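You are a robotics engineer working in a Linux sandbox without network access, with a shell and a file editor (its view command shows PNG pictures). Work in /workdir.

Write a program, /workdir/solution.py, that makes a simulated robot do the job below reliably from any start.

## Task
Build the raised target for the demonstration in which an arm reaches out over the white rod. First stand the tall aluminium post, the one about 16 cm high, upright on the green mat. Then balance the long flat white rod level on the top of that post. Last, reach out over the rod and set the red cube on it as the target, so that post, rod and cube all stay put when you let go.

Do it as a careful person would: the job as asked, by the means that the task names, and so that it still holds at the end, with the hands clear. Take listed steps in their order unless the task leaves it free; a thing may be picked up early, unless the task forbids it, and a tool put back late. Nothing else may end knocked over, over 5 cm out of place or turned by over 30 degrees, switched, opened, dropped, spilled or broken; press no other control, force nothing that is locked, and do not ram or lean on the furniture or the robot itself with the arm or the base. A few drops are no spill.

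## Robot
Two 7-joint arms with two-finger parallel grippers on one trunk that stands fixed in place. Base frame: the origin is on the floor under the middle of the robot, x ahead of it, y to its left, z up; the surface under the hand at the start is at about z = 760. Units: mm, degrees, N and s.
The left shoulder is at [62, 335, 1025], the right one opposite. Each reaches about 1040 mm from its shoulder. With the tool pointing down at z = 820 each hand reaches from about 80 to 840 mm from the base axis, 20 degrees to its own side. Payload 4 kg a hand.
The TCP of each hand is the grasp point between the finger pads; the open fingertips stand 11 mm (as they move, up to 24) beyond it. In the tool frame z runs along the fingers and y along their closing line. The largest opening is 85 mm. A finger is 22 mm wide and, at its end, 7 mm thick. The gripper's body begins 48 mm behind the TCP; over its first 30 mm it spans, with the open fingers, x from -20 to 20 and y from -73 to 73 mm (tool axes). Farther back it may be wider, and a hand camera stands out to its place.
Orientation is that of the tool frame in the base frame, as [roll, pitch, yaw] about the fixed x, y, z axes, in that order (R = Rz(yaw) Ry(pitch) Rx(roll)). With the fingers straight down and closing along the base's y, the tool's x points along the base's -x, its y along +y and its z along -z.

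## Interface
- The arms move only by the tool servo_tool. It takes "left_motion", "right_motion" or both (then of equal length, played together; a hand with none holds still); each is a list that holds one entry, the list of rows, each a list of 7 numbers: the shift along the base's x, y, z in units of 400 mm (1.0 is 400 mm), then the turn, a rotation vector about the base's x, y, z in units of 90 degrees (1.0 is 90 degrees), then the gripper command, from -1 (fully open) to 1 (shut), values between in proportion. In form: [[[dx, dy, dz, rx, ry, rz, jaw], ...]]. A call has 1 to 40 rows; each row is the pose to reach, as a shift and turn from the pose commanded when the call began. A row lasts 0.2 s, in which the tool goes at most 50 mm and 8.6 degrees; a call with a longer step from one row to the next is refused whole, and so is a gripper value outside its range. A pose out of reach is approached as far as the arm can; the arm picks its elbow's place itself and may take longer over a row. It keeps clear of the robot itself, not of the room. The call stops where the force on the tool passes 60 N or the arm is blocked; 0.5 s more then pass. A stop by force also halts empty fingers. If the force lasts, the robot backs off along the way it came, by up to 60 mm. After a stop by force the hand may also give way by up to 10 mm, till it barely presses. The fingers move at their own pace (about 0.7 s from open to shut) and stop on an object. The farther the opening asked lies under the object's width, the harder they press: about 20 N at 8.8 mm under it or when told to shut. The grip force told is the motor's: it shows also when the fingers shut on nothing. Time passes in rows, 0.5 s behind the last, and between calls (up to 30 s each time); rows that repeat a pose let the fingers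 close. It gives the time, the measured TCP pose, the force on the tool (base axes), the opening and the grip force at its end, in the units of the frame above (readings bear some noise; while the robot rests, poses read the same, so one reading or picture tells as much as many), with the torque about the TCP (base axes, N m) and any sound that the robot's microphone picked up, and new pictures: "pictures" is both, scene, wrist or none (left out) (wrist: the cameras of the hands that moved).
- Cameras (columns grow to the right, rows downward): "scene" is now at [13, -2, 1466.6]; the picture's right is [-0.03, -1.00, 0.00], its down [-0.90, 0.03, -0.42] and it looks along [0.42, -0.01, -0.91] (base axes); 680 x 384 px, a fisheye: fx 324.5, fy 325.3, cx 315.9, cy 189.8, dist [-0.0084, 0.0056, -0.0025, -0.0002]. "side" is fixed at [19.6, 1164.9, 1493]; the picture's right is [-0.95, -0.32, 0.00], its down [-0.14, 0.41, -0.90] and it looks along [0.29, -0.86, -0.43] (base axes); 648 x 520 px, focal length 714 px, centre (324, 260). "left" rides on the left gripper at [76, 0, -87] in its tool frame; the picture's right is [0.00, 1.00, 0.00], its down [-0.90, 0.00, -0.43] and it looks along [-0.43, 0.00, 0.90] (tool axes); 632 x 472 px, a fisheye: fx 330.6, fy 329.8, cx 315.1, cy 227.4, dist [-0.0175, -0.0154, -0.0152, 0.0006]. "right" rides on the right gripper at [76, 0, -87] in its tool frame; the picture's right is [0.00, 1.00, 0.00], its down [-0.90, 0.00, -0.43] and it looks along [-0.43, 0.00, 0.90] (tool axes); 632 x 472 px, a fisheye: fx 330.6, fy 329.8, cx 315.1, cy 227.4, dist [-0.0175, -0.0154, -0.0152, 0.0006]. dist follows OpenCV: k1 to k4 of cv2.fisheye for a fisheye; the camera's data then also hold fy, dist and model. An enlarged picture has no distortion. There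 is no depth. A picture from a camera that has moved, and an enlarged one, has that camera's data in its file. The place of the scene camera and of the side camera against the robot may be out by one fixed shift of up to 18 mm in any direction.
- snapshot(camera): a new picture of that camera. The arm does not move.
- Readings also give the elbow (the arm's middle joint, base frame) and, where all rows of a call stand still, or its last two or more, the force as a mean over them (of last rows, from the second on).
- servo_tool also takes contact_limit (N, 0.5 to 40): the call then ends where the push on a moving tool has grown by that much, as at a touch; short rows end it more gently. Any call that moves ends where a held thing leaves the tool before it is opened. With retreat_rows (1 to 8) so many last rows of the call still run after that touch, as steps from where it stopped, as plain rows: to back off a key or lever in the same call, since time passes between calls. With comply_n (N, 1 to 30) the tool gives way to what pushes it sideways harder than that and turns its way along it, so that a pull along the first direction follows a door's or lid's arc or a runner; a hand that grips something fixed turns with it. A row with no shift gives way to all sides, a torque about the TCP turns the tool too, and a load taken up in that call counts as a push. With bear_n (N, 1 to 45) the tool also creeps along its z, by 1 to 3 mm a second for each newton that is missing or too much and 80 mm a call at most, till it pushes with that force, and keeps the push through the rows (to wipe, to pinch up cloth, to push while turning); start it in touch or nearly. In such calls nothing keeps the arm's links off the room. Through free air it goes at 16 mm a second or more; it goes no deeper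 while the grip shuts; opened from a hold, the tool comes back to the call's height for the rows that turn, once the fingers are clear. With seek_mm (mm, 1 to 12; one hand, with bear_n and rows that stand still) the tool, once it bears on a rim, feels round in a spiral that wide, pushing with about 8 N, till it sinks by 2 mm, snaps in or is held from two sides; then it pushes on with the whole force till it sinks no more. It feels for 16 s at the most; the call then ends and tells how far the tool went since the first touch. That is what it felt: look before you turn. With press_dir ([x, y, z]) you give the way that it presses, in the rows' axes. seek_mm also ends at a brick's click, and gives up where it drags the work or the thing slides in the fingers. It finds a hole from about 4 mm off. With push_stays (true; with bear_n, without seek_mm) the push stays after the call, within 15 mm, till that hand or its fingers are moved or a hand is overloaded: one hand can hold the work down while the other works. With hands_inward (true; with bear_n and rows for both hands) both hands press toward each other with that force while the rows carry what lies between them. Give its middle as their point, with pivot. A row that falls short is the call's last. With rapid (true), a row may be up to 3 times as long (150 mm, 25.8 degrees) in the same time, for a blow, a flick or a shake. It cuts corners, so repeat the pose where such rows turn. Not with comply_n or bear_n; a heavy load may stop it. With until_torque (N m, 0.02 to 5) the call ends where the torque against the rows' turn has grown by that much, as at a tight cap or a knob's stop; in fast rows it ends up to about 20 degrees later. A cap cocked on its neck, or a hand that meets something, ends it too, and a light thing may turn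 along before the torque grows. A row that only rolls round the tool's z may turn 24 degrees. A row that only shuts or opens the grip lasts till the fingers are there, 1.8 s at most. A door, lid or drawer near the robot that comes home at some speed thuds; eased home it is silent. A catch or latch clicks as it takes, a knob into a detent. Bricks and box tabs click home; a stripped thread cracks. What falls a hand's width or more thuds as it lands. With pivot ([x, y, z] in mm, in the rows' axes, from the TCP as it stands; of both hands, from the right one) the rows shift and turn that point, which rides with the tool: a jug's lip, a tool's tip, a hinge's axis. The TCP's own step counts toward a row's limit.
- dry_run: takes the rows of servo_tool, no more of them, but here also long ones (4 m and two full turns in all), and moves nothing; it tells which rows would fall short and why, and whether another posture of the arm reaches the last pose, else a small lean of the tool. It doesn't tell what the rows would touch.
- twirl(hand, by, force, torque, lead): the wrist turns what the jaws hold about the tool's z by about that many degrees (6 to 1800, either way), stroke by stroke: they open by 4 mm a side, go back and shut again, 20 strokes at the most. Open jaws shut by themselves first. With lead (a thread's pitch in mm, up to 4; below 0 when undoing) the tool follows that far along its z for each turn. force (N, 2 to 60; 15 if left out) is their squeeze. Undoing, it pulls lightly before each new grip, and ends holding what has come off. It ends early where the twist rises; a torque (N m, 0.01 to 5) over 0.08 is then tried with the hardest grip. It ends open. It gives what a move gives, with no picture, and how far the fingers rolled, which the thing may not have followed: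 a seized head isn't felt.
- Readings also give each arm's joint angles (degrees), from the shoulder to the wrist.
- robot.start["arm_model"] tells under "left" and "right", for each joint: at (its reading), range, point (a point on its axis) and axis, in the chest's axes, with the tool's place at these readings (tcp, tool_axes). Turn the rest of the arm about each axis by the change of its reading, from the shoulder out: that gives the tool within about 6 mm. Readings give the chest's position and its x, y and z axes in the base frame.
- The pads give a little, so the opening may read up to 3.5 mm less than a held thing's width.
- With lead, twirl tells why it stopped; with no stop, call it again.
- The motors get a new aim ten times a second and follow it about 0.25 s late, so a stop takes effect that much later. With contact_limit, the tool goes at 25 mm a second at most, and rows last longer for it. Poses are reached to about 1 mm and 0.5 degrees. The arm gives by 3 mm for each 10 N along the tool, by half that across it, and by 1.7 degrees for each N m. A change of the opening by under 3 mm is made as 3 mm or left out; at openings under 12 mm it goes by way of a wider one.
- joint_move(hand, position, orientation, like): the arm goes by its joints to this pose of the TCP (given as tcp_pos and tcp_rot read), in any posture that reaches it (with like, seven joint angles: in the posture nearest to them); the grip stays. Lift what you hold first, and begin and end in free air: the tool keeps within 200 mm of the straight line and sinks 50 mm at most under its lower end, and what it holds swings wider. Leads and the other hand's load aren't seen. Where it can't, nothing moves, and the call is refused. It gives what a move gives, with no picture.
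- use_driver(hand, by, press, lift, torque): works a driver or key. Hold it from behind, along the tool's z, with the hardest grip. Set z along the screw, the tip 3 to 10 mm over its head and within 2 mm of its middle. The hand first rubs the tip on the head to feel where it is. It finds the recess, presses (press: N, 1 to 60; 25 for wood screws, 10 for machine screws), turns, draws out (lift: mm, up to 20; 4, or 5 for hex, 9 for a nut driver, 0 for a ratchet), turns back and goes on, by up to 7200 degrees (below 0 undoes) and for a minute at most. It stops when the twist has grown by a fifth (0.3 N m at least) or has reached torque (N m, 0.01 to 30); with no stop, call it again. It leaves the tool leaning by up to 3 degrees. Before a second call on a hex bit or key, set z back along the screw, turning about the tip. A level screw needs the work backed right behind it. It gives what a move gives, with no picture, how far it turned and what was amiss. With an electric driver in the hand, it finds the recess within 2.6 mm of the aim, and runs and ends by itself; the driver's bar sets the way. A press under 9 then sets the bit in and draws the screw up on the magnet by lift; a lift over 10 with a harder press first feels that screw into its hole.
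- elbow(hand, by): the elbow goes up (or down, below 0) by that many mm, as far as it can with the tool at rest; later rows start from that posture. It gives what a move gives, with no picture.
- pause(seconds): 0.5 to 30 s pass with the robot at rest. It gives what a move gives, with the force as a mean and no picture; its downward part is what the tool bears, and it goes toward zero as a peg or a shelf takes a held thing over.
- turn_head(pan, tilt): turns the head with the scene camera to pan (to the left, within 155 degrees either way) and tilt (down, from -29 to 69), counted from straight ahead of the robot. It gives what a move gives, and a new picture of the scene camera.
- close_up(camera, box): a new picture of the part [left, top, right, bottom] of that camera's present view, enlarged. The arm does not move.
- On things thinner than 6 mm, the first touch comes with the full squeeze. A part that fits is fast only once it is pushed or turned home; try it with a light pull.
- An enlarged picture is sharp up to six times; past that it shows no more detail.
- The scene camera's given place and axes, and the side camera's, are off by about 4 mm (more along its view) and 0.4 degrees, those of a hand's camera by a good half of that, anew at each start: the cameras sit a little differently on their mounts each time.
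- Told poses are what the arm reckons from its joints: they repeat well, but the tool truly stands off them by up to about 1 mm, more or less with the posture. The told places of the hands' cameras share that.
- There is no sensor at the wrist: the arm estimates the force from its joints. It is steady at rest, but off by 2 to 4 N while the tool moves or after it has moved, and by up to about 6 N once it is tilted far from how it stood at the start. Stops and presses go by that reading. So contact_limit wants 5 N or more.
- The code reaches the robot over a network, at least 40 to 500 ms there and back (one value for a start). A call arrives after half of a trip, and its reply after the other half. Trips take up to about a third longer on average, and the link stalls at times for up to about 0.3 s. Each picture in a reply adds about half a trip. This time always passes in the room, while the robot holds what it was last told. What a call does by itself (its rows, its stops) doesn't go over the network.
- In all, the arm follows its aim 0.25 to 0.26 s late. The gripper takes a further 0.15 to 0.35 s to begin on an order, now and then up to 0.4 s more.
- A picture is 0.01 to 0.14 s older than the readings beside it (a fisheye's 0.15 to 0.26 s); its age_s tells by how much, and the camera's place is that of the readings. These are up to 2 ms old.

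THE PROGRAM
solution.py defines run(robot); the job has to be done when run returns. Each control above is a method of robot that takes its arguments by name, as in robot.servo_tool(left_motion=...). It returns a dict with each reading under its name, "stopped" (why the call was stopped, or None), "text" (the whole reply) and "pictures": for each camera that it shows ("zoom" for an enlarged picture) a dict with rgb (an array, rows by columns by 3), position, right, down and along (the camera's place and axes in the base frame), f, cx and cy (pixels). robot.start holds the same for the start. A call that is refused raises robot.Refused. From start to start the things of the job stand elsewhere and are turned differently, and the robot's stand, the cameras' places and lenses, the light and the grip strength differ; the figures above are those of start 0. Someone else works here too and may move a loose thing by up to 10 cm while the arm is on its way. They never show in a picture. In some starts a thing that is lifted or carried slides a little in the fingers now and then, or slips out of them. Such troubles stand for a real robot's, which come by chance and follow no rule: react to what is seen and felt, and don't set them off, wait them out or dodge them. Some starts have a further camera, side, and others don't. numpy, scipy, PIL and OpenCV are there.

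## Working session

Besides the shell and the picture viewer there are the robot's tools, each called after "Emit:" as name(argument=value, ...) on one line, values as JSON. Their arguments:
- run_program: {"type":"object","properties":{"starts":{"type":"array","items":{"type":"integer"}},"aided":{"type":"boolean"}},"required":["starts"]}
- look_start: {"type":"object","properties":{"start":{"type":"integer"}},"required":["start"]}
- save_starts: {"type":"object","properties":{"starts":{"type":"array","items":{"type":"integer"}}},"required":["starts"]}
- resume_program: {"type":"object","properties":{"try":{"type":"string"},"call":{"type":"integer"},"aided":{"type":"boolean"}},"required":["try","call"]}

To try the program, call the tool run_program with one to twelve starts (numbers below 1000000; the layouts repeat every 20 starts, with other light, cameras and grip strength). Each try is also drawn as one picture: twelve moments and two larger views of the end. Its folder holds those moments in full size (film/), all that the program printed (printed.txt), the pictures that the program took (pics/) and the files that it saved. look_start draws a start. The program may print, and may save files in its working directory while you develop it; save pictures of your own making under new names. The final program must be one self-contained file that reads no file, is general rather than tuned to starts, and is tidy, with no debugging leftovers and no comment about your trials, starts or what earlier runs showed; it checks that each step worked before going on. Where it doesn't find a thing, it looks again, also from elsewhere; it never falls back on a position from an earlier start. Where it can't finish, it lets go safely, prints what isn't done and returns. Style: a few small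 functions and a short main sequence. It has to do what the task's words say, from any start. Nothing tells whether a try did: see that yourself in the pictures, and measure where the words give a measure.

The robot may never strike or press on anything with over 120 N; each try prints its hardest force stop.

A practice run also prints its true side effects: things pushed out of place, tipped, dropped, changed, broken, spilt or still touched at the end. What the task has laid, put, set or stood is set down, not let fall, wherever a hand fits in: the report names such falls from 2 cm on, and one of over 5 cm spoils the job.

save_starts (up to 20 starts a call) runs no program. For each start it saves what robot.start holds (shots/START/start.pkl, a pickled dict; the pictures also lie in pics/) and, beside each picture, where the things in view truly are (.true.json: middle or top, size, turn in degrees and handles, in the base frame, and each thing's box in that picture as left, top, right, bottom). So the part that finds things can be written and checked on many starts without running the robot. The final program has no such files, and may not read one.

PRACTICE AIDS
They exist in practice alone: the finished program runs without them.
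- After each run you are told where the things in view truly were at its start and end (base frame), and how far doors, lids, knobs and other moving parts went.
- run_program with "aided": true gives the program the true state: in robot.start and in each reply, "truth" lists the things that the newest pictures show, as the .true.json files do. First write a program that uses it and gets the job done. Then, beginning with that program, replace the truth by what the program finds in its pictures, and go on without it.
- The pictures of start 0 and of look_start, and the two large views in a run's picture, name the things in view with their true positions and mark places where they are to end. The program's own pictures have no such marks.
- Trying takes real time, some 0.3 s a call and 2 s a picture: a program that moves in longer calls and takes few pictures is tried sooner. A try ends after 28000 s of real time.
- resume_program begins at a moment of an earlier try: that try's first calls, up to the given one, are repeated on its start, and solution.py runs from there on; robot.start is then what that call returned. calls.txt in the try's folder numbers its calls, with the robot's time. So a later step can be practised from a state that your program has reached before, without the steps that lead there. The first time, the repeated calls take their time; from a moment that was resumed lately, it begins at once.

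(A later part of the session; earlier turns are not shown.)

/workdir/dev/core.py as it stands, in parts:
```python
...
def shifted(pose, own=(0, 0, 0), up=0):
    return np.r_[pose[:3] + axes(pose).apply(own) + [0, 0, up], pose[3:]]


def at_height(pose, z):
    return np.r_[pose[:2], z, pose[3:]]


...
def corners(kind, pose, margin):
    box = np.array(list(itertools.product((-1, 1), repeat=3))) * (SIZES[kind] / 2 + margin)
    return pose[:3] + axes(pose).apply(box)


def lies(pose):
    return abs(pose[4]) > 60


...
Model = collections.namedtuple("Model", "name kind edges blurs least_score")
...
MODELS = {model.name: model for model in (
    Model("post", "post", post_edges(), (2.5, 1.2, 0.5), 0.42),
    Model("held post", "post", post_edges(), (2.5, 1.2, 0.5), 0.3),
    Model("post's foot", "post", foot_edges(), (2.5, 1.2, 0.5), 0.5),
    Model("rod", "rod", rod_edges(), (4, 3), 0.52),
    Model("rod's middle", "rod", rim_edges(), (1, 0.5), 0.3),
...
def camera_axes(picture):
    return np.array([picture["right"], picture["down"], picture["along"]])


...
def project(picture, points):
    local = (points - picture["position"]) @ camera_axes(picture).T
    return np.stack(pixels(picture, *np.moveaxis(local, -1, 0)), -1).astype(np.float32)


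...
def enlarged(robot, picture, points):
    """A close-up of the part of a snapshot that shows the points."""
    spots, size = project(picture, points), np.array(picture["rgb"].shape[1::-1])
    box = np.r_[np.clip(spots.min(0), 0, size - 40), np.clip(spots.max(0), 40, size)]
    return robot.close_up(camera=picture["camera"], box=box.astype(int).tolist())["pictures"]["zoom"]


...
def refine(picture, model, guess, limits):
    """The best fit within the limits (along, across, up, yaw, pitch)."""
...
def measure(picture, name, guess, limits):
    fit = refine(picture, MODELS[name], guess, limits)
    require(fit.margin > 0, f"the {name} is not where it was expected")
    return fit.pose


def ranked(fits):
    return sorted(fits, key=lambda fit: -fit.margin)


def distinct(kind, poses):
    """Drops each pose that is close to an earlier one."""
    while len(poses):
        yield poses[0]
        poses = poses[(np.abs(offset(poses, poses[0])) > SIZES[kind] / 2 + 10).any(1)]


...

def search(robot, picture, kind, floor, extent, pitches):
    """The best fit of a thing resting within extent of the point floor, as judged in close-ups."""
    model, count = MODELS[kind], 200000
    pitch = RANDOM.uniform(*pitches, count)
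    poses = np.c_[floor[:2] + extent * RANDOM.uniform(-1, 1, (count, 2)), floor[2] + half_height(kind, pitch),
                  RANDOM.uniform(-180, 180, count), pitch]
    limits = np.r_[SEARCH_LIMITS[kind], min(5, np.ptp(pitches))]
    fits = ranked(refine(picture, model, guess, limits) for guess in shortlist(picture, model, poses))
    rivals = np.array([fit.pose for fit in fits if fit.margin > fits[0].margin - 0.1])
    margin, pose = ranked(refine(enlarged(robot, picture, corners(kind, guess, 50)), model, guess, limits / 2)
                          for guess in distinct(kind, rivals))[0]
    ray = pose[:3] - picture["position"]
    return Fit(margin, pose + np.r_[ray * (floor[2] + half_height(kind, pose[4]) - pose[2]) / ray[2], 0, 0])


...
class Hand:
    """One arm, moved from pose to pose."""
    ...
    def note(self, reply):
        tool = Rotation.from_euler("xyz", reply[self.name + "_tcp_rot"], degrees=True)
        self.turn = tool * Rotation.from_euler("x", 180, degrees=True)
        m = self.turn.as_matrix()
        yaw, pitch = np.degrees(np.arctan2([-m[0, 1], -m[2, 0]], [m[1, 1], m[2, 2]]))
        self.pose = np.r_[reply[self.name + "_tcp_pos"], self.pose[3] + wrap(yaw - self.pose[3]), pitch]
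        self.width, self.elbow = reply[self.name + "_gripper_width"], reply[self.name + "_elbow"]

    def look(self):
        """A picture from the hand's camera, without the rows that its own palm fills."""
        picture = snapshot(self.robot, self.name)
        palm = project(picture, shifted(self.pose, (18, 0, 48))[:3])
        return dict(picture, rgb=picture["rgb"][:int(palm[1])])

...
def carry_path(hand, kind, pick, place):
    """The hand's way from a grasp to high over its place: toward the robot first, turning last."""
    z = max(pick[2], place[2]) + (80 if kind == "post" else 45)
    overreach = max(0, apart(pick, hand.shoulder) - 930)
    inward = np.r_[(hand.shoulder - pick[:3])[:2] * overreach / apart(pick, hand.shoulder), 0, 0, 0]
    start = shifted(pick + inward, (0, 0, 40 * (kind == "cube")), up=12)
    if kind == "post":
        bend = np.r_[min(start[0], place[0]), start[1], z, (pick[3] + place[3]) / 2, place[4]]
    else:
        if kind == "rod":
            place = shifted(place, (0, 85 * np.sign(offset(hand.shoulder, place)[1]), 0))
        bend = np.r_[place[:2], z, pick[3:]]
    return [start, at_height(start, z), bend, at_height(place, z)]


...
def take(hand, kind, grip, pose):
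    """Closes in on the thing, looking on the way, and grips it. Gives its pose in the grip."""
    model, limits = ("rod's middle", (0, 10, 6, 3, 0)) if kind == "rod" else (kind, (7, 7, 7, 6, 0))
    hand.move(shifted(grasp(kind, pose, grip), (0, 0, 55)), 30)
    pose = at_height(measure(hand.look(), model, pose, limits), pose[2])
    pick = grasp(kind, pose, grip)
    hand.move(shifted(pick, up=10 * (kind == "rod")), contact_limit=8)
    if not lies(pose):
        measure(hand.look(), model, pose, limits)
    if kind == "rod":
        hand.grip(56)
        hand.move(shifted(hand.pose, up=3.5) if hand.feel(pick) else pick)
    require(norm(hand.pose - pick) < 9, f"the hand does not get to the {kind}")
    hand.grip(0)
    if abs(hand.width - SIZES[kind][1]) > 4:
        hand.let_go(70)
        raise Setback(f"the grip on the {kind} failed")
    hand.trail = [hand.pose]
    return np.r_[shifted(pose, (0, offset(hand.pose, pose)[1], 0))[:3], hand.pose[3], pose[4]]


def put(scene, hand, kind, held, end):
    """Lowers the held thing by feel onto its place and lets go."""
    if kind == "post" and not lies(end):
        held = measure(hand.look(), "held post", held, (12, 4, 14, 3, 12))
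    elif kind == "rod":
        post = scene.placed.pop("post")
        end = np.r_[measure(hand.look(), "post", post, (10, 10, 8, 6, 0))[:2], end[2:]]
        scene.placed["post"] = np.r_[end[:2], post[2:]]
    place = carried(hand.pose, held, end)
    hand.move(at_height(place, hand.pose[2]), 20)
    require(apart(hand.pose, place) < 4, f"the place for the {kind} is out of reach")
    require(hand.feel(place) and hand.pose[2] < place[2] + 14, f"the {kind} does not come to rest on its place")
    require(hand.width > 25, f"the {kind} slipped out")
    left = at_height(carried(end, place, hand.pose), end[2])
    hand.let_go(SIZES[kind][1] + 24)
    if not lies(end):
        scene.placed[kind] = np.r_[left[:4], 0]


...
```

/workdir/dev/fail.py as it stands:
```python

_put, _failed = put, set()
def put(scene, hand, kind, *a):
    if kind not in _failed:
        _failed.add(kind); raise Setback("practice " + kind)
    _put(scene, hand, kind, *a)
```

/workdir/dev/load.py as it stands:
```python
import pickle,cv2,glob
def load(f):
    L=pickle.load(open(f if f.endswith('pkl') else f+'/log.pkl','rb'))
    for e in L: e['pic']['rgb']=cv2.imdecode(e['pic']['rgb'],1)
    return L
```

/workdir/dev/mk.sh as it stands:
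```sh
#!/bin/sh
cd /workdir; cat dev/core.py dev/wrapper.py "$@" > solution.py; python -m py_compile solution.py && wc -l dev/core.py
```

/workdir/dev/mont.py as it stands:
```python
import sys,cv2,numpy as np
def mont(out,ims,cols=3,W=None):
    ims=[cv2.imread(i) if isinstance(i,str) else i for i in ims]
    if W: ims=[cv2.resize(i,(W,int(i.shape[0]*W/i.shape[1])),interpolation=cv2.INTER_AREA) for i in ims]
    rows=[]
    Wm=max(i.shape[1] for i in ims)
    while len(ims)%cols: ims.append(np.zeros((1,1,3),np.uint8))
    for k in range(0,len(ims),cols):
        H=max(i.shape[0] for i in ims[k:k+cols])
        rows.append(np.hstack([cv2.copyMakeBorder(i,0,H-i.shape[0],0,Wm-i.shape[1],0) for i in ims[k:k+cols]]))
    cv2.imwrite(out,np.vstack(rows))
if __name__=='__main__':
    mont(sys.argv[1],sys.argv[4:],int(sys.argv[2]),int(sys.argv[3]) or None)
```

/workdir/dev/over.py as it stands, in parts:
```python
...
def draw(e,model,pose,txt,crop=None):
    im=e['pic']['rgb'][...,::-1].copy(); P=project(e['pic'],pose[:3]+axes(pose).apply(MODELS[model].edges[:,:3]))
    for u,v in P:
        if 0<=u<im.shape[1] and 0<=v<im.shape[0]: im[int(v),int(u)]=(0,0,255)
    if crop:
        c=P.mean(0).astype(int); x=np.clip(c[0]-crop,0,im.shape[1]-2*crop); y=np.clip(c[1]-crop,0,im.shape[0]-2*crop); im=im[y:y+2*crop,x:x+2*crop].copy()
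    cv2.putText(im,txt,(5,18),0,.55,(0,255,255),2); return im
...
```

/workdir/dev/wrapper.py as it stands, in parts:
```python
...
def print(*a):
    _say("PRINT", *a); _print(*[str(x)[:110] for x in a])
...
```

```bash
cd /workdir && cat > dev/t14.py <<'E'
import sys,pickle,re,glob; sys.path.insert(0,'dev')
import numpy as np, cv2
np.set_printoptions(suppress=True,precision=1,linewidth=200)
from over import load, fits, draw, mont
import core as C
L=load('runs/017_start10'); ims=[]
for i in (1,30,10,12):
    e=L[i]; t=e['truth']['post']; p=e['pic']; m=C.MODELS['post']
    print(i,e['tag'],t)
    for dy in (-30,-20,-10,-5,0,5,10,20,30):
        f=max((C.refine(p,m,np.r_[t[:3],t[3]+dy,0],np.array((25,25,20,2.5,0))) for _ in range(3)),key=lambda f:f.margin)
        print('  ',dy,round(f.margin+.42,2),f.pose[:3]-t[:3])
        if dy in (0,20): ims.append(draw(e,'post',f.pose,'%d %d %.2f'%(i,dy,f.margin+.42)))
mont('dev/a.png',ims[:2]+ims[4:6],4,440)
E
python dev/t14.py
```

```text
1 survey_zoom [1008.  -29.  840.  -21.    0.]
   -30 0.36 [-21.8  -0.9  18.8]
   -20 0.25 [ 24.1   1.5 -11.6]
   -10 0.44 [ 29.2   3.8 -11.8]
   -5 0.64 [20.9  5.5 -6.8]
   0 0.72 [16.8  6.1 -4.4]
   5 0.64 [0.5 7.  5. ]
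   10 0.36 [-18.8   8.4  16.3]
   20 0.46 [ 25.   12.5 -10.3]
   30 0.35 [ 22.6  15.5 -12.7]
30 survey_zoom [1014.  -32.  840.  -21.    0.]
   -30 0.37 [-17.1  -0.6  16. ]
   -20 0.29 [20.8  1.8 -5.7]
   -10 0.48 [25.6  4.  -9.5]
   -5 0.68 [17.   5.6 -4.5]
   0 0.75 [1.4 6.7 4.3]
   5 0.63 [-1.4  7.2  6. ]
   10 0.37 [-9.6  8.1 11.5]
   20 0.47 [ 25.1  12.6 -10.2]
   30 0.32 [ 22.9  -5.8 -14.4]
10 approach_zoom [1008.  -29.  840.  -21.    0.]
   -30 0.28 [11.3 -7.6 -9.8]
   -20 0.34 [ 22.8  -7.5 -15.8]
   -10 0.41 [ 8.7 -2.9 -5.2]
   -5 0.64 [ 6.  -1.  -2.8]
   0 0.71 [ 4.7 -0.5 -1.9]
   5 0.59 [0.5 0.4 1. ]
   10 0.56 [ 15.6   3.2 -10.1]
   20 0.54 [17.3  5.5 -8.8]
   30 0.45 [15.5  8.4 -2.4]
12 take [1008.  -29.  840.  -21.    0.]
   -30 0.21 [-11.5  -7.1  15.6]
   -20 0.2 [ 24.7  -9.3 -13.1]
   -10 0.38 [ 4.3 -3.8 17.6]
   -5 0.46 [ 4.9 -2.1 20. ]
   0 0.48 [ 6.5 -0.6 20. ]
   5 0.49 [ 7.8  0.7 20. ]
   10 0.49 [ 8.3  1.9 19.7]
   20 0.5 [ 9.   4.8 15. ]
   30 0.41 [ 8.5  7.6 14. ]
```

View /workdir/dev/a.png

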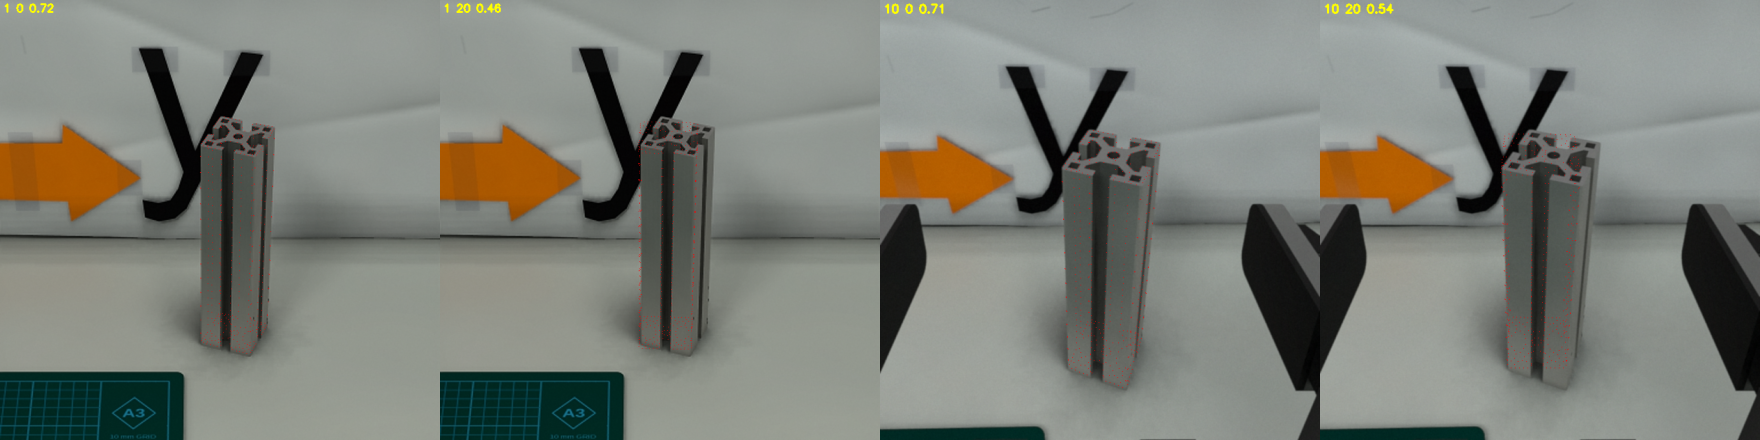

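```bash
cd /workdir && python - <<'E'
s=open('dev/core.py').read()
def rep(a,b,n=1):
    global s
    assert s.count(a)==n,(a,s.count(a)); s=s.replace(a,b)
rep('''def search(robot''','''def closer_fit(robot, picture, model, guess, limits):
    """The best fit in a close-up. An upright post looks much alike at several turns, so each is tried."""
    zoom = enlarged(robot, picture, corners(model.kind, guess, 50))
    if model.kind != "post" or lies(guess):
        return refine(zoom, model, guess, limits / 2)
    guesses = (guess + [0, 0, 0, turn, 0] for turn in range(-36, 37, 18))
    return ranked(refine(zoom, model, turned, limits * [1, 1, 1, 0.5, 1]) for turned in guesses)[0]


def search(robot''')
rep('''    margin, pose = ranked(refine(enlarged(robot, picture, corners(kind, guess, 50)), model, guess, limits / 2)
                          for guess in distinct(kind, rivals))[0]
''','''    margin, pose = ranked(closer_fit(robot, picture, model, guess, limits) for guess in distinct(kind, rivals))[0]
''')
rep('''    if not lies(pose):
        measure(hand.look(), model, pose, limits)
''','''    measure(hand.look(), "post in the hand" if kind == "post" else model, pose, limits)
''')
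rep('Model("held post",','Model("post in the hand",')
rep('measure(hand.look(), "held post", held, (12, 4, 14, 3, 12))','measure(hand.look(), "post in the hand", shifted(held, up=-7), (16, 4, 9, 3, 18))')
rep("    return [start, at_height(start, z), bend, at_height(place, z)]","    return [shifted(pick, up=12), start, at_height(start, z), bend, at_height(place, z)]")
open('dev/core.py','w').write(s)
E
cat > dev/t15.py <<'E'
import sys,pickle,re,glob,time; sys.path.insert(0,'dev')
import numpy as np, cv2
np.set_printoptions(suppress=True,precision=1,linewidth=200)
from over import load, fits, draw, mont
import core as C
for d in sorted(glob.glob('runs/0*/log.pkl')):
    d=d[:-8]
    if d<'runs/007': continue
    L=load(d)
    for i,e in enumerate(L):
        if e['tag']!='put' or e['truth']['post'][2]<880: continue
        h=e['cam']; t=e['truth']['post']
        hand=C.Hand.__new__(C.Hand); hand.name=h; hand.pose=np.zeros(5); hand.note({h+'_tcp_rot':e[h+'_tcp_rot'],h+'_tcp_pos':e[h+'_tcp_pos'],h+'_gripper_width':0,h+'_elbow':0})
        p=e['pic']; palm=C.project(p,C.shifted(hand.pose,(18,0,48))[:3]); p=dict(p,rgb=p['rgb'][:int(palm[1])])
        g=np.r_[hand.pose[:2] if t[4]>5 else t[:2],t[2],hand.pose[3],0]
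        F=[C.refine(p,C.MODELS['post in the hand'],C.shifted(g,up=-7),(16,4,9,3,18)) for _ in range(3)]
        print(d[5:],i,'lean',int(hand.pose[4]),'tilt',t[4],*['| %.2f %s %.0f'%(f.margin+.3,(f.pose[:3]-t[:3]).round().astype(int),f.pose[4]) for f in F])
E
python dev/t15.py
```

```text
Traceback (most recent call last):
  File "/workdir/dev/t15.py", line 13, in <module>
    hand=C.Hand.__new__(C.Hand); hand.name=h; hand.pose=np.zeros(5); hand.note({h+'_tcp_rot':e[h+'_tcp_rot'],h+'_tcp_pos':e[h+'_tcp_pos'],h+'_gripper_width':0,h+'_elbow':0})
                                                                                             ~^^^^^^^^^^^^^^
KeyError: 'right_tcp_rot'
```

```bash
cd /workdir && python - <<'E'
s=open('dev/t15.py').read()
a=s.index("        hand=C.Hand"); b=s.index("        p=e['pic']; palm")
s=s[:a]+"""        p=e['pic']; m=C.camera_axes(p).T@np.array([[0,-1,0],[-.902,0,.431],[-.431,0,-.902]])
        class hand: pose=np.r_[np.array(p['position'])-m@[76,0,87],np.degrees(np.arctan2([-m[0,1],-m[2,0]],[m[1,1],m[2,2]]))]
"""+s[b:]
open('dev/t15.py','w').write(s)
E
python dev/t15.py
```

```text
007_start0 36 lean -69 tilt 1.0 | 0.62 [0 3 2] -1 | 0.62 [0 3 2] -1 | 0.62 [0 3 2] -1
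007_start10 16 lean -84 tilt 3.0 | 0.48 [0 1 1] -4 | 0.48 [0 1 1] -4 | 0.48 [0 1 1] -4
007_start14 21 lean -40 tilt 0.0 | 0.86 [-2  1  1] 1 | 0.86 [-2  1  1] 0 | 0.86 [-2  1  1] 1
007_start14 115 lean 0 tilt 0.0 | 0.53 [0 0 2] -0 | 0.53 [0 0 2] -0 | 0.53 [0 0 2] -0
007_start14 147 lean 0 tilt 0.0 | 0.58 [0 0 2] -1 | 0.58 [0 0 2] -1 | 0.58 [0 0 2] -1
007_start14 182 lean 0 tilt 0.0 | 0.62 [-1  0  2] -1 | 0.62 [-1  0  2] -1 | 0.62 [-1  0  2] -0
007_start14 213 lean 0 tilt 0.0 | 0.57 [-1  0  2] -1 | 0.57 [-1  0  2] -1 | 0.57 [-1  0  2] -1
007_start14 231 lean 0 tilt 0.0 | 0.58 [0 0 2] -0 | 0.58 [0 0 2] -0 | 0.58 [0 0 2] -0
007_start15 19 lean -55 tilt 1.0 | 0.72 [ 4 -1  1] -0 | 0.72 [ 4 -1  1] -0 | 0.72 [ 4 -1  1] -0
009_start14 15 lean -40 tilt 0.0 | 0.86 [-1  2  2] 0 | 0.86 [-2  2  2] 1 | 0.86 [-1  2  2] 1
009_start17 17 lean -85 tilt 0.0 | 0.47 [ 2 -1  0] -1 | 0.47 [ 2 -1  0] -1 | 0.47 [ 2 -1  0] -1
009_start18 13 lean -40 tilt 0.0 | 0.88 [ 1  1 -5] 0 | 0.88 [ 1  1 -5] 0 | 0.88 [ 2  1 -5] -0
010_start16 17 lean -69 tilt 1.0 | 0.50 [-1  3 -2] -1 | 0.50 [-1  3 -2] -1 | 0.50 [-1  3 -2] -1
011_start14 65 lean 44 tilt 180.0 | 0.77 [0 0 2] -1 | 0.77 [0 0 2] -1 | 0.77 [0 0 2] -1
013_start15 29 lean -85 tilt 0.0 | 0.43 [2 2 2] -1 | 0.43 [2 2 2] -1 | 0.43 [2 2 2] -1
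013_start17 28 lean -85 tilt 0.0 | 0.44 [ 1 -3 -2] -1 | 0.44 [ 1 -3 -2] -1 | 0.44 [ 1 -3 -2] -1
014_start14 29 lean -69 tilt 0.0 | 0.50 [0 3 2] 0 | 0.50 [0 2 2] 0 | 0.50 [0 3 2] 0
015_start7 25 lean -95 tilt 0.0 | 0.33 [ 2 -4  2] -2 | 0.33 [ 2 -4  2] -2 | 0.33 [ 2 -4  2] -2
```

```bash
cd /workdir && sed -i "s/e\['tag'\]!='put'/not e['tag'].endswith('put')/; s#d<'runs/007'#d<'runs/016'#" dev/t15.py && python dev/t15.py; dev/mk.sh dev/fail.py
```

```text
017_start10 214 lean -85 tilt 16.0 | 0.44 [1 0 1] -17 | 0.44 [1 0 2] -17 | 0.44 [1 1 1] -17
726 dev/core.py
```

Emit:
run_program(starts=[10], aided=true)

```text
start 10: the program ran to its end; ended at 553 s after 228 calls; force stops 0; side effects: none; picture: runs/018_start10/film.png
truly, at the start (base frame, mm): aluminium profile post middle [1008.0, -29.0, 840.0], turned -21.0 degrees; green grid mat middle [736.0, 160.0, 761.0], turned -90.0 degrees; white rod middle [369.0, 105.0, 764.0], turned 108.0 degrees; aluminium post top top [1008.0, -29.0, 920.0], turned -23.0 degrees; red cube middle [701.0, -201.0, 775.0], turned 129.0 degrees; esc key middle [507.0, -299.0, 793.0], slid to -0.0 (shut 0.0, open 3.0); grave key middle [487.0, -309.0, 791.0], slid to -0.0 (shut 0.0, open 3.0); tab key middle [472.0, -322.0, 790.0], slid to -0.0 (shut 0.0, open 3.0); media web key middle [535.0, -290.0, 793.0], slid to -0.0 (shut 0.0, open 1.0); caps key middle [456.0, -332.0, 788.0], slid to -0.0 (shut 0.0, open 3.0); one key middle [496.0, -326.0, 791.0], slid to -0.0 (shut 0.0, open 3.0); shift key middle [442.0, -345.0, 787.0], slid to -0.0 (shut 0.0, open 3.0); media mail key middle [544.0, -307.0, 793.0], slid to -0.0 (shut 0.0, open 1.0); letter q key middle [483.0, -343.0, 790.0], slid to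 -0.0 (shut 0.0, open 3.0); ctrl key middle [422.0, -347.0, 785.0], slid to -0.0 (shut 0.0, open 3.0); function one key middle [524.0, -333.0, 793.0], slid to -0.0 (shut 0.0, open 3.0)
truly, at the end (base frame, mm): aluminium profile post middle [580.0, 258.0, 843.0], turned 30.0 degrees; green grid mat middle [732.0, 162.0, 761.0], turned -90.0 degrees; white rod middle [582.0, 259.0, 927.0], turned 90.0 degrees; aluminium post top top [580.0, 258.0, 923.0], turned 28.0 degrees; red cube middle [582.0, 257.0, 940.0], turned 90.0 degrees; right alt key middle [514.0, -532.0, 785.0], slid to -0.0 (shut 0.0, open 3.0); menu key middle [525.0, -553.0, 785.0], slid to -0.0 (shut 0.0, open 3.0); space key middle [479.0, -462.0, 785.0], slid to -0.0 (shut 0.0, open 3.0); right ctrl key middle [537.0, -576.0, 785.0], slid to -0.0 (shut 0.0, open 3.0); dot key middle [524.0, -509.0, 787.0], slid to -0.0 (shut 0.0, open 3.0); comma key middle [515.0, -492.0, 787.0], slid to -0.0 (shut 0.0, open 3.0); slash key middle [532.0, -525.0, 787.0], slid to -0.0 (shut 0.0, open 3.0); letter m key middle [507.0, -475.0, 787.0], slid to -0.0 (shut 0.0, open 3.0); right shift key middle [548.0, -557.0, 787.0], slid to -0.0 (shut 0.0, open 3.0); letter n key middle [498.0, -458.0, 787.0], slid to -0.0 (shut 0.0, open 3.0); left key middle [550.0, -603.0, 785.0], slid to -0.0 (shut 0.0, open 3.0)
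truly, parts that move: esc key slides from 0 (shut) to 3 (open) mm: -0 at the start, -0 to -0 on the way, -0 at the end; grave key slides from 0 (shut) to 3 (open) mm: -0 at the start, -0 to -0 on the way, -0 at the end; tab key slides from 0 (shut) to 3 (open) mm: -0 at the start, -0 to -0 on the way, -0 at the end; media web key slides from 0 (shut) to 1 (open) mm: -0 at the start, -0 to -0 on the way, -0 at the end; caps key slides from 0 (shut) to 3 (open) mm: -0 at the start, -0 to -0 on the way, -0 at the end; one key slides from 0 (shut) to 3 (open) mm: -0 at the start, -0 to -0 on the way, -0 at the end; shift key slides from 0 (shut) to 3 (open) mm: -0 at the start, -0 to -0 on the way, -0 at the end; media mail key slides from 0 (shut) to 1 (open) mm: -0 at the start, -0 to -0 on the way, -0 at the end
Setback: practice post
Setback: practice rod
Setback: practice cube
Post, rod and cube are in place.
```

```bash
cd /workdir && python dev/summ.py runs/018_start10; grep -E "^#|TRUTH" runs/018_start10/log.txt | sed -E 's/ +/ /g' | sed -n 12,44p | cut -c1-150; ls runs/018_start10/film
```

```text
== runs/018_start10
   PLAN post left 70 0 [1017 -22 840 -21 0 ] [582 254 843 30 0]
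   ! practice post | #31 94.6 servo_tool left [582.3 253.8 974. ] [180. -70. 31.] | post[586, 255, 921, 30, 5] rod[369, 105, 764, 108, 0] cube[701, -201, 775, 129, 0]
   PLAN post left 85 0 [1023 -25 840 -20 0 ] [578 258 843 30 0]
   PLAN rod left 0 0 [372 111 764 -72 0 ] [578 258 927 -89 0 ]
   ! practice rod | #105 289.4 servo_tool left [493.4 258. 990.7] [-180. 0. -90. | post[580, 258, 843, 30, 0] rod[494, 260, 972, 91, 1] cube[701, -201, 775, 129, 0]
   PLAN rod left 0 0 [373 111 764 -72 0 ] [578 258 927 -89 0 ]
   PLAN cube left 30 6 [ 707 -195 775 -50 0 ] [581 256 940 -89 0 ]
   ! practice cube | #180 444.2 servo_tool left [ 582. 262. 1008.1] [180. -30. -8 | post[580, 258, 843, 30, 0] rod[582, 259, 927, 90, 0] cube[582, 257, 985, 91, 0]
   PLAN cube left 30 6 [ 709 -194 775 -49 0 ] [581 256 940 -89 0 ]
   scores appr:post 74-82 take:post 73-81 take:post i 42-45 put>:post i 42-42 surv:post's 77-77 appr:rod 79-85 appr:rod's  85-90 take:rod's  75-81 put>:post 72-72 surv:rod 82-83 appr:cube 75-79 take:cube 82-84 surv:cube 71-71
   end: post z/tilt [843.   0.] rod-post [ 1. -2.] [927.   0.] cube-rod [-2. -0.] [940.   0.]
   CENTRED before [-1.2 -2.9 0. ] after [-1.1 -2.9 0. ] CENTRED before [-1.1 -2.7 0. ] after [-0.8 -2.7 0. ]
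#19 61.4 approach servo_tool left [925.5 12.6 992.5] [-180. -70. -21.] w 85.1 F [-3. -0. 1.] e 1249 q [19 58 -1 61 4 -9 -3] 
#22 71.0 take servo_tool left [959.7 -9. 908.6] [179. -70. -20.] w 85.1 F [-2. -2. 2.] e 1167 q [20 70 0 49 3 -9 -3] 
#24 75.5 take servo_tool left [1007.3 -27.5 891. ] [-180. -70. -21.] w 85.1 F [-0. -3. 1.] e 1075 q [20 83 -3 21 5 6 -1] lim 
#26 79.0 take servo_tool left [1007.5 -27.6 890.9] [-180. -70. -22.] w 40.1 F [-0. -3. 2.] e 1075 q [20 83 -3 21 5 6 -1] 
 TRUTH post [1006. -28. 841. -21. 1.]
#27 80.1 servo_tool left [1006.3 -26.6 891.2] [179. -69. -20.] w 40.1 F [-1. -1. -0.] e 1078 q [20 83 -4 22 5 6 -1] 
 TRUTH post [936. -1. 863. -21. 5.]
#28 82.4 servo_tool left [931.5 1.1 914.8] [-180. -70. -21.] w 40.1 F [-1. -2. -2.] e 1200 q [ 21 65 1 60 2 -15 -3] 
 TRUTH post [935. 0. 922. -21. 5.]
#29 84.3 servo_tool left [930.4 1.8 974. ] [180. -70. -21.] w 40.1 F [-1. 1. -2.] e 1234 q [20 60 0 59 3 -9 -3] 
 TRUTH post [587. 2. 921. 4. 5.]
#30 90.0 servo_tool left [582.3 2.3 973.7] [-180. -70. 4.] w 40.1 F [ 1. -2. -4.] e 1310 q [ 87 47 48 113 -79 -28 21] 
 TRUTH post [586. 255. 921. 30. 5.]
#31 94.6 servo_tool left [582.3 253.8 974. ] [180. -70. 31.] w 40.1 F [ 0. 1. -2.] e 1321 q [ 76 45 54 126 -79 -30 13] 
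#32 96.2 survey>park servo_tool left [582.3 253.4 974. ] [180. -70. 30.] w 40.1 F [ 0. 1. -2.] e 1321 q [ 76 45 54 126 -79 -30 13] 
 TRUTH post [587. 257. 920. 30. 5.]
#33 97.4 survey>park>put_back servo_tool left [582.4 254.5 973.6] [-179. -70. 29.] w 40.1 F [ 0. -2. -2.] e 1319 q [ 76 45 54 126 -79 -30 13] 
 TRUTH post [586. 255. 921. 30. 5.]
#34 98.5 survey>park>put_back servo_tool left [582. 253.2 974.6] [179. -70. 31.] w 40.1 F [-2. -1. -2.] e 1322 q [ 76 44 54 126 -79 -30 14] 
 TRUTH post [586. 2. 920. 4. 4.]
#35 102.6 survey>park>put_back servo_tool left [582. 2.6 973.3] [180. -69. 4.] w 40.1 F [-0. 1. -3.] e 1310 q [ 88 47 48 113 -79 -27 21] 
 TRUTH post [935. -1. 921. -21. 5.]
#36 107.7 survey>park>put_back servo_tool left [930.5 1.8 973.4] [180. -70. -21.] w 40.1 F [-1. -2. 0.] e 1234 q [21 60 0 59 2 -9 -2] 
 TRUTH post [934. 0. 851. -21. 5.]
#37 109.6 survey>park>put_back servo_tool left [930. 2.2 903.4] [180. -70. -21.] w 40.1 F [-0. -3. 1.] e 1195 q [ 20 66 0 60 3 -15 -2] 
 TRUTH post [1010. -29. 841. -21. 4.]
#38 111.6 survey>park>put_back servo_tool left [1006.4 -27.1 893.5] [180. -69. -21.] w 40.1 F [-0. 1. 3.] e 1078 q [20 83 -4 21 5 7 0] 
#39 112.8 survey>park>put_back servo_tool left [1005.9 -27.7 893.4] [180. -69. -20.] w 40.1 F [-0. -2. -0.] e 1079 q [20 83 -2 21 4 7 -2] 
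 TRUTH post [1013. -31. 841. -21. 3.]
#40 117.6 survey>park>put_back servo_tool left [1009.1 -28.5 892.6] [-180. -71. -21.] w 40.1 F [ 1. -2. 2.] e 1073 q [20 84 -1 21 4 5 -3] lim stopped 
 TRUTH post [1015. -31. 840. -21. 0.]
#41 119.3 survey>park>put_back servo_tool left [1009.1 -28.6 892.9] [-179. -70. -22.] w 65.5 F [ 0. -1. 1.] e 1072 q [20 84 -1 20 4 6 -3] 
#42 121.5 survey>park>put_back servo_tool left [938.3 -1.1 920.1] [180. -70. -20.] w 65.5 F [ 0. -2. -1.] e 1196 q [ 21 66 2 57 3 -14 -4] 
00_0s.png
01_32s.png
02_71s.png
03_96s.png
04_133s.png
05_196s.png
06_250s.png
07_321s.png
08_418s.png
09_481s.png
10_537s.png
11_553s.png
```

View /workdir/runs/018_start10/film.png

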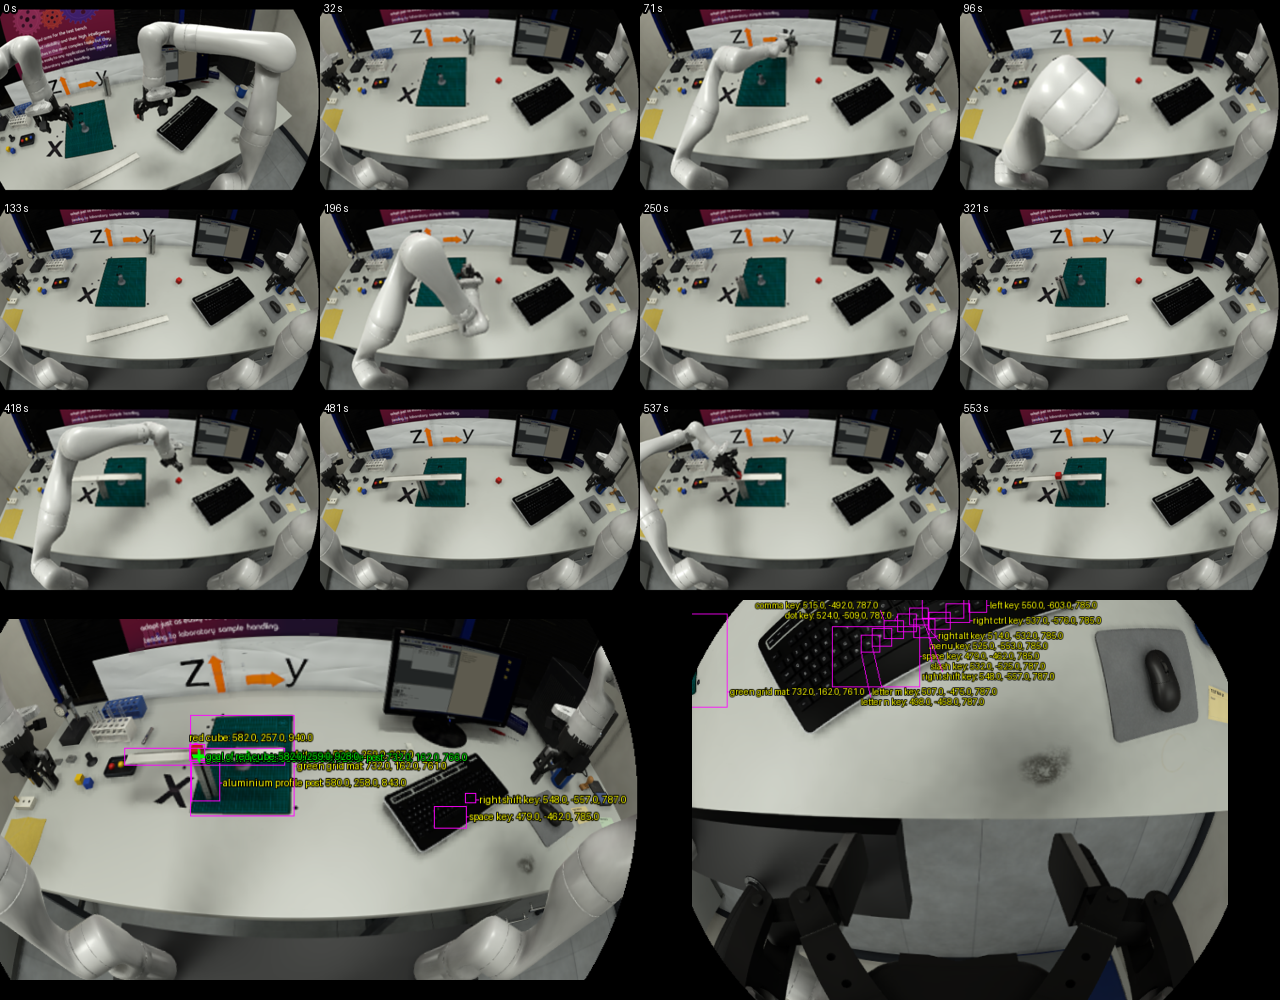

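```bash
cd /workdir && python - <<'E'
s=open('dev/core.py').read()
def rep(a,b,n=1):
    global s
    assert s.count(a)==n,(a,s.count(a)); s=s.replace(a,b)
rep("    return [shifted(pick, up=12), start, at_height(start, z), bend, at_height(place, z)]","    return [start, at_height(start, z), bend, at_height(place, z)]")
rep("""(0, 0, 40 * (kind == "cube")), up=12)""","""(0, 0, 40 * (kind == "cube")), up=min(12 + overreach, 70))""")
open('dev/core.py','w').write(s)
E
dev/mk.sh
```

```text
726 dev/core.py
```

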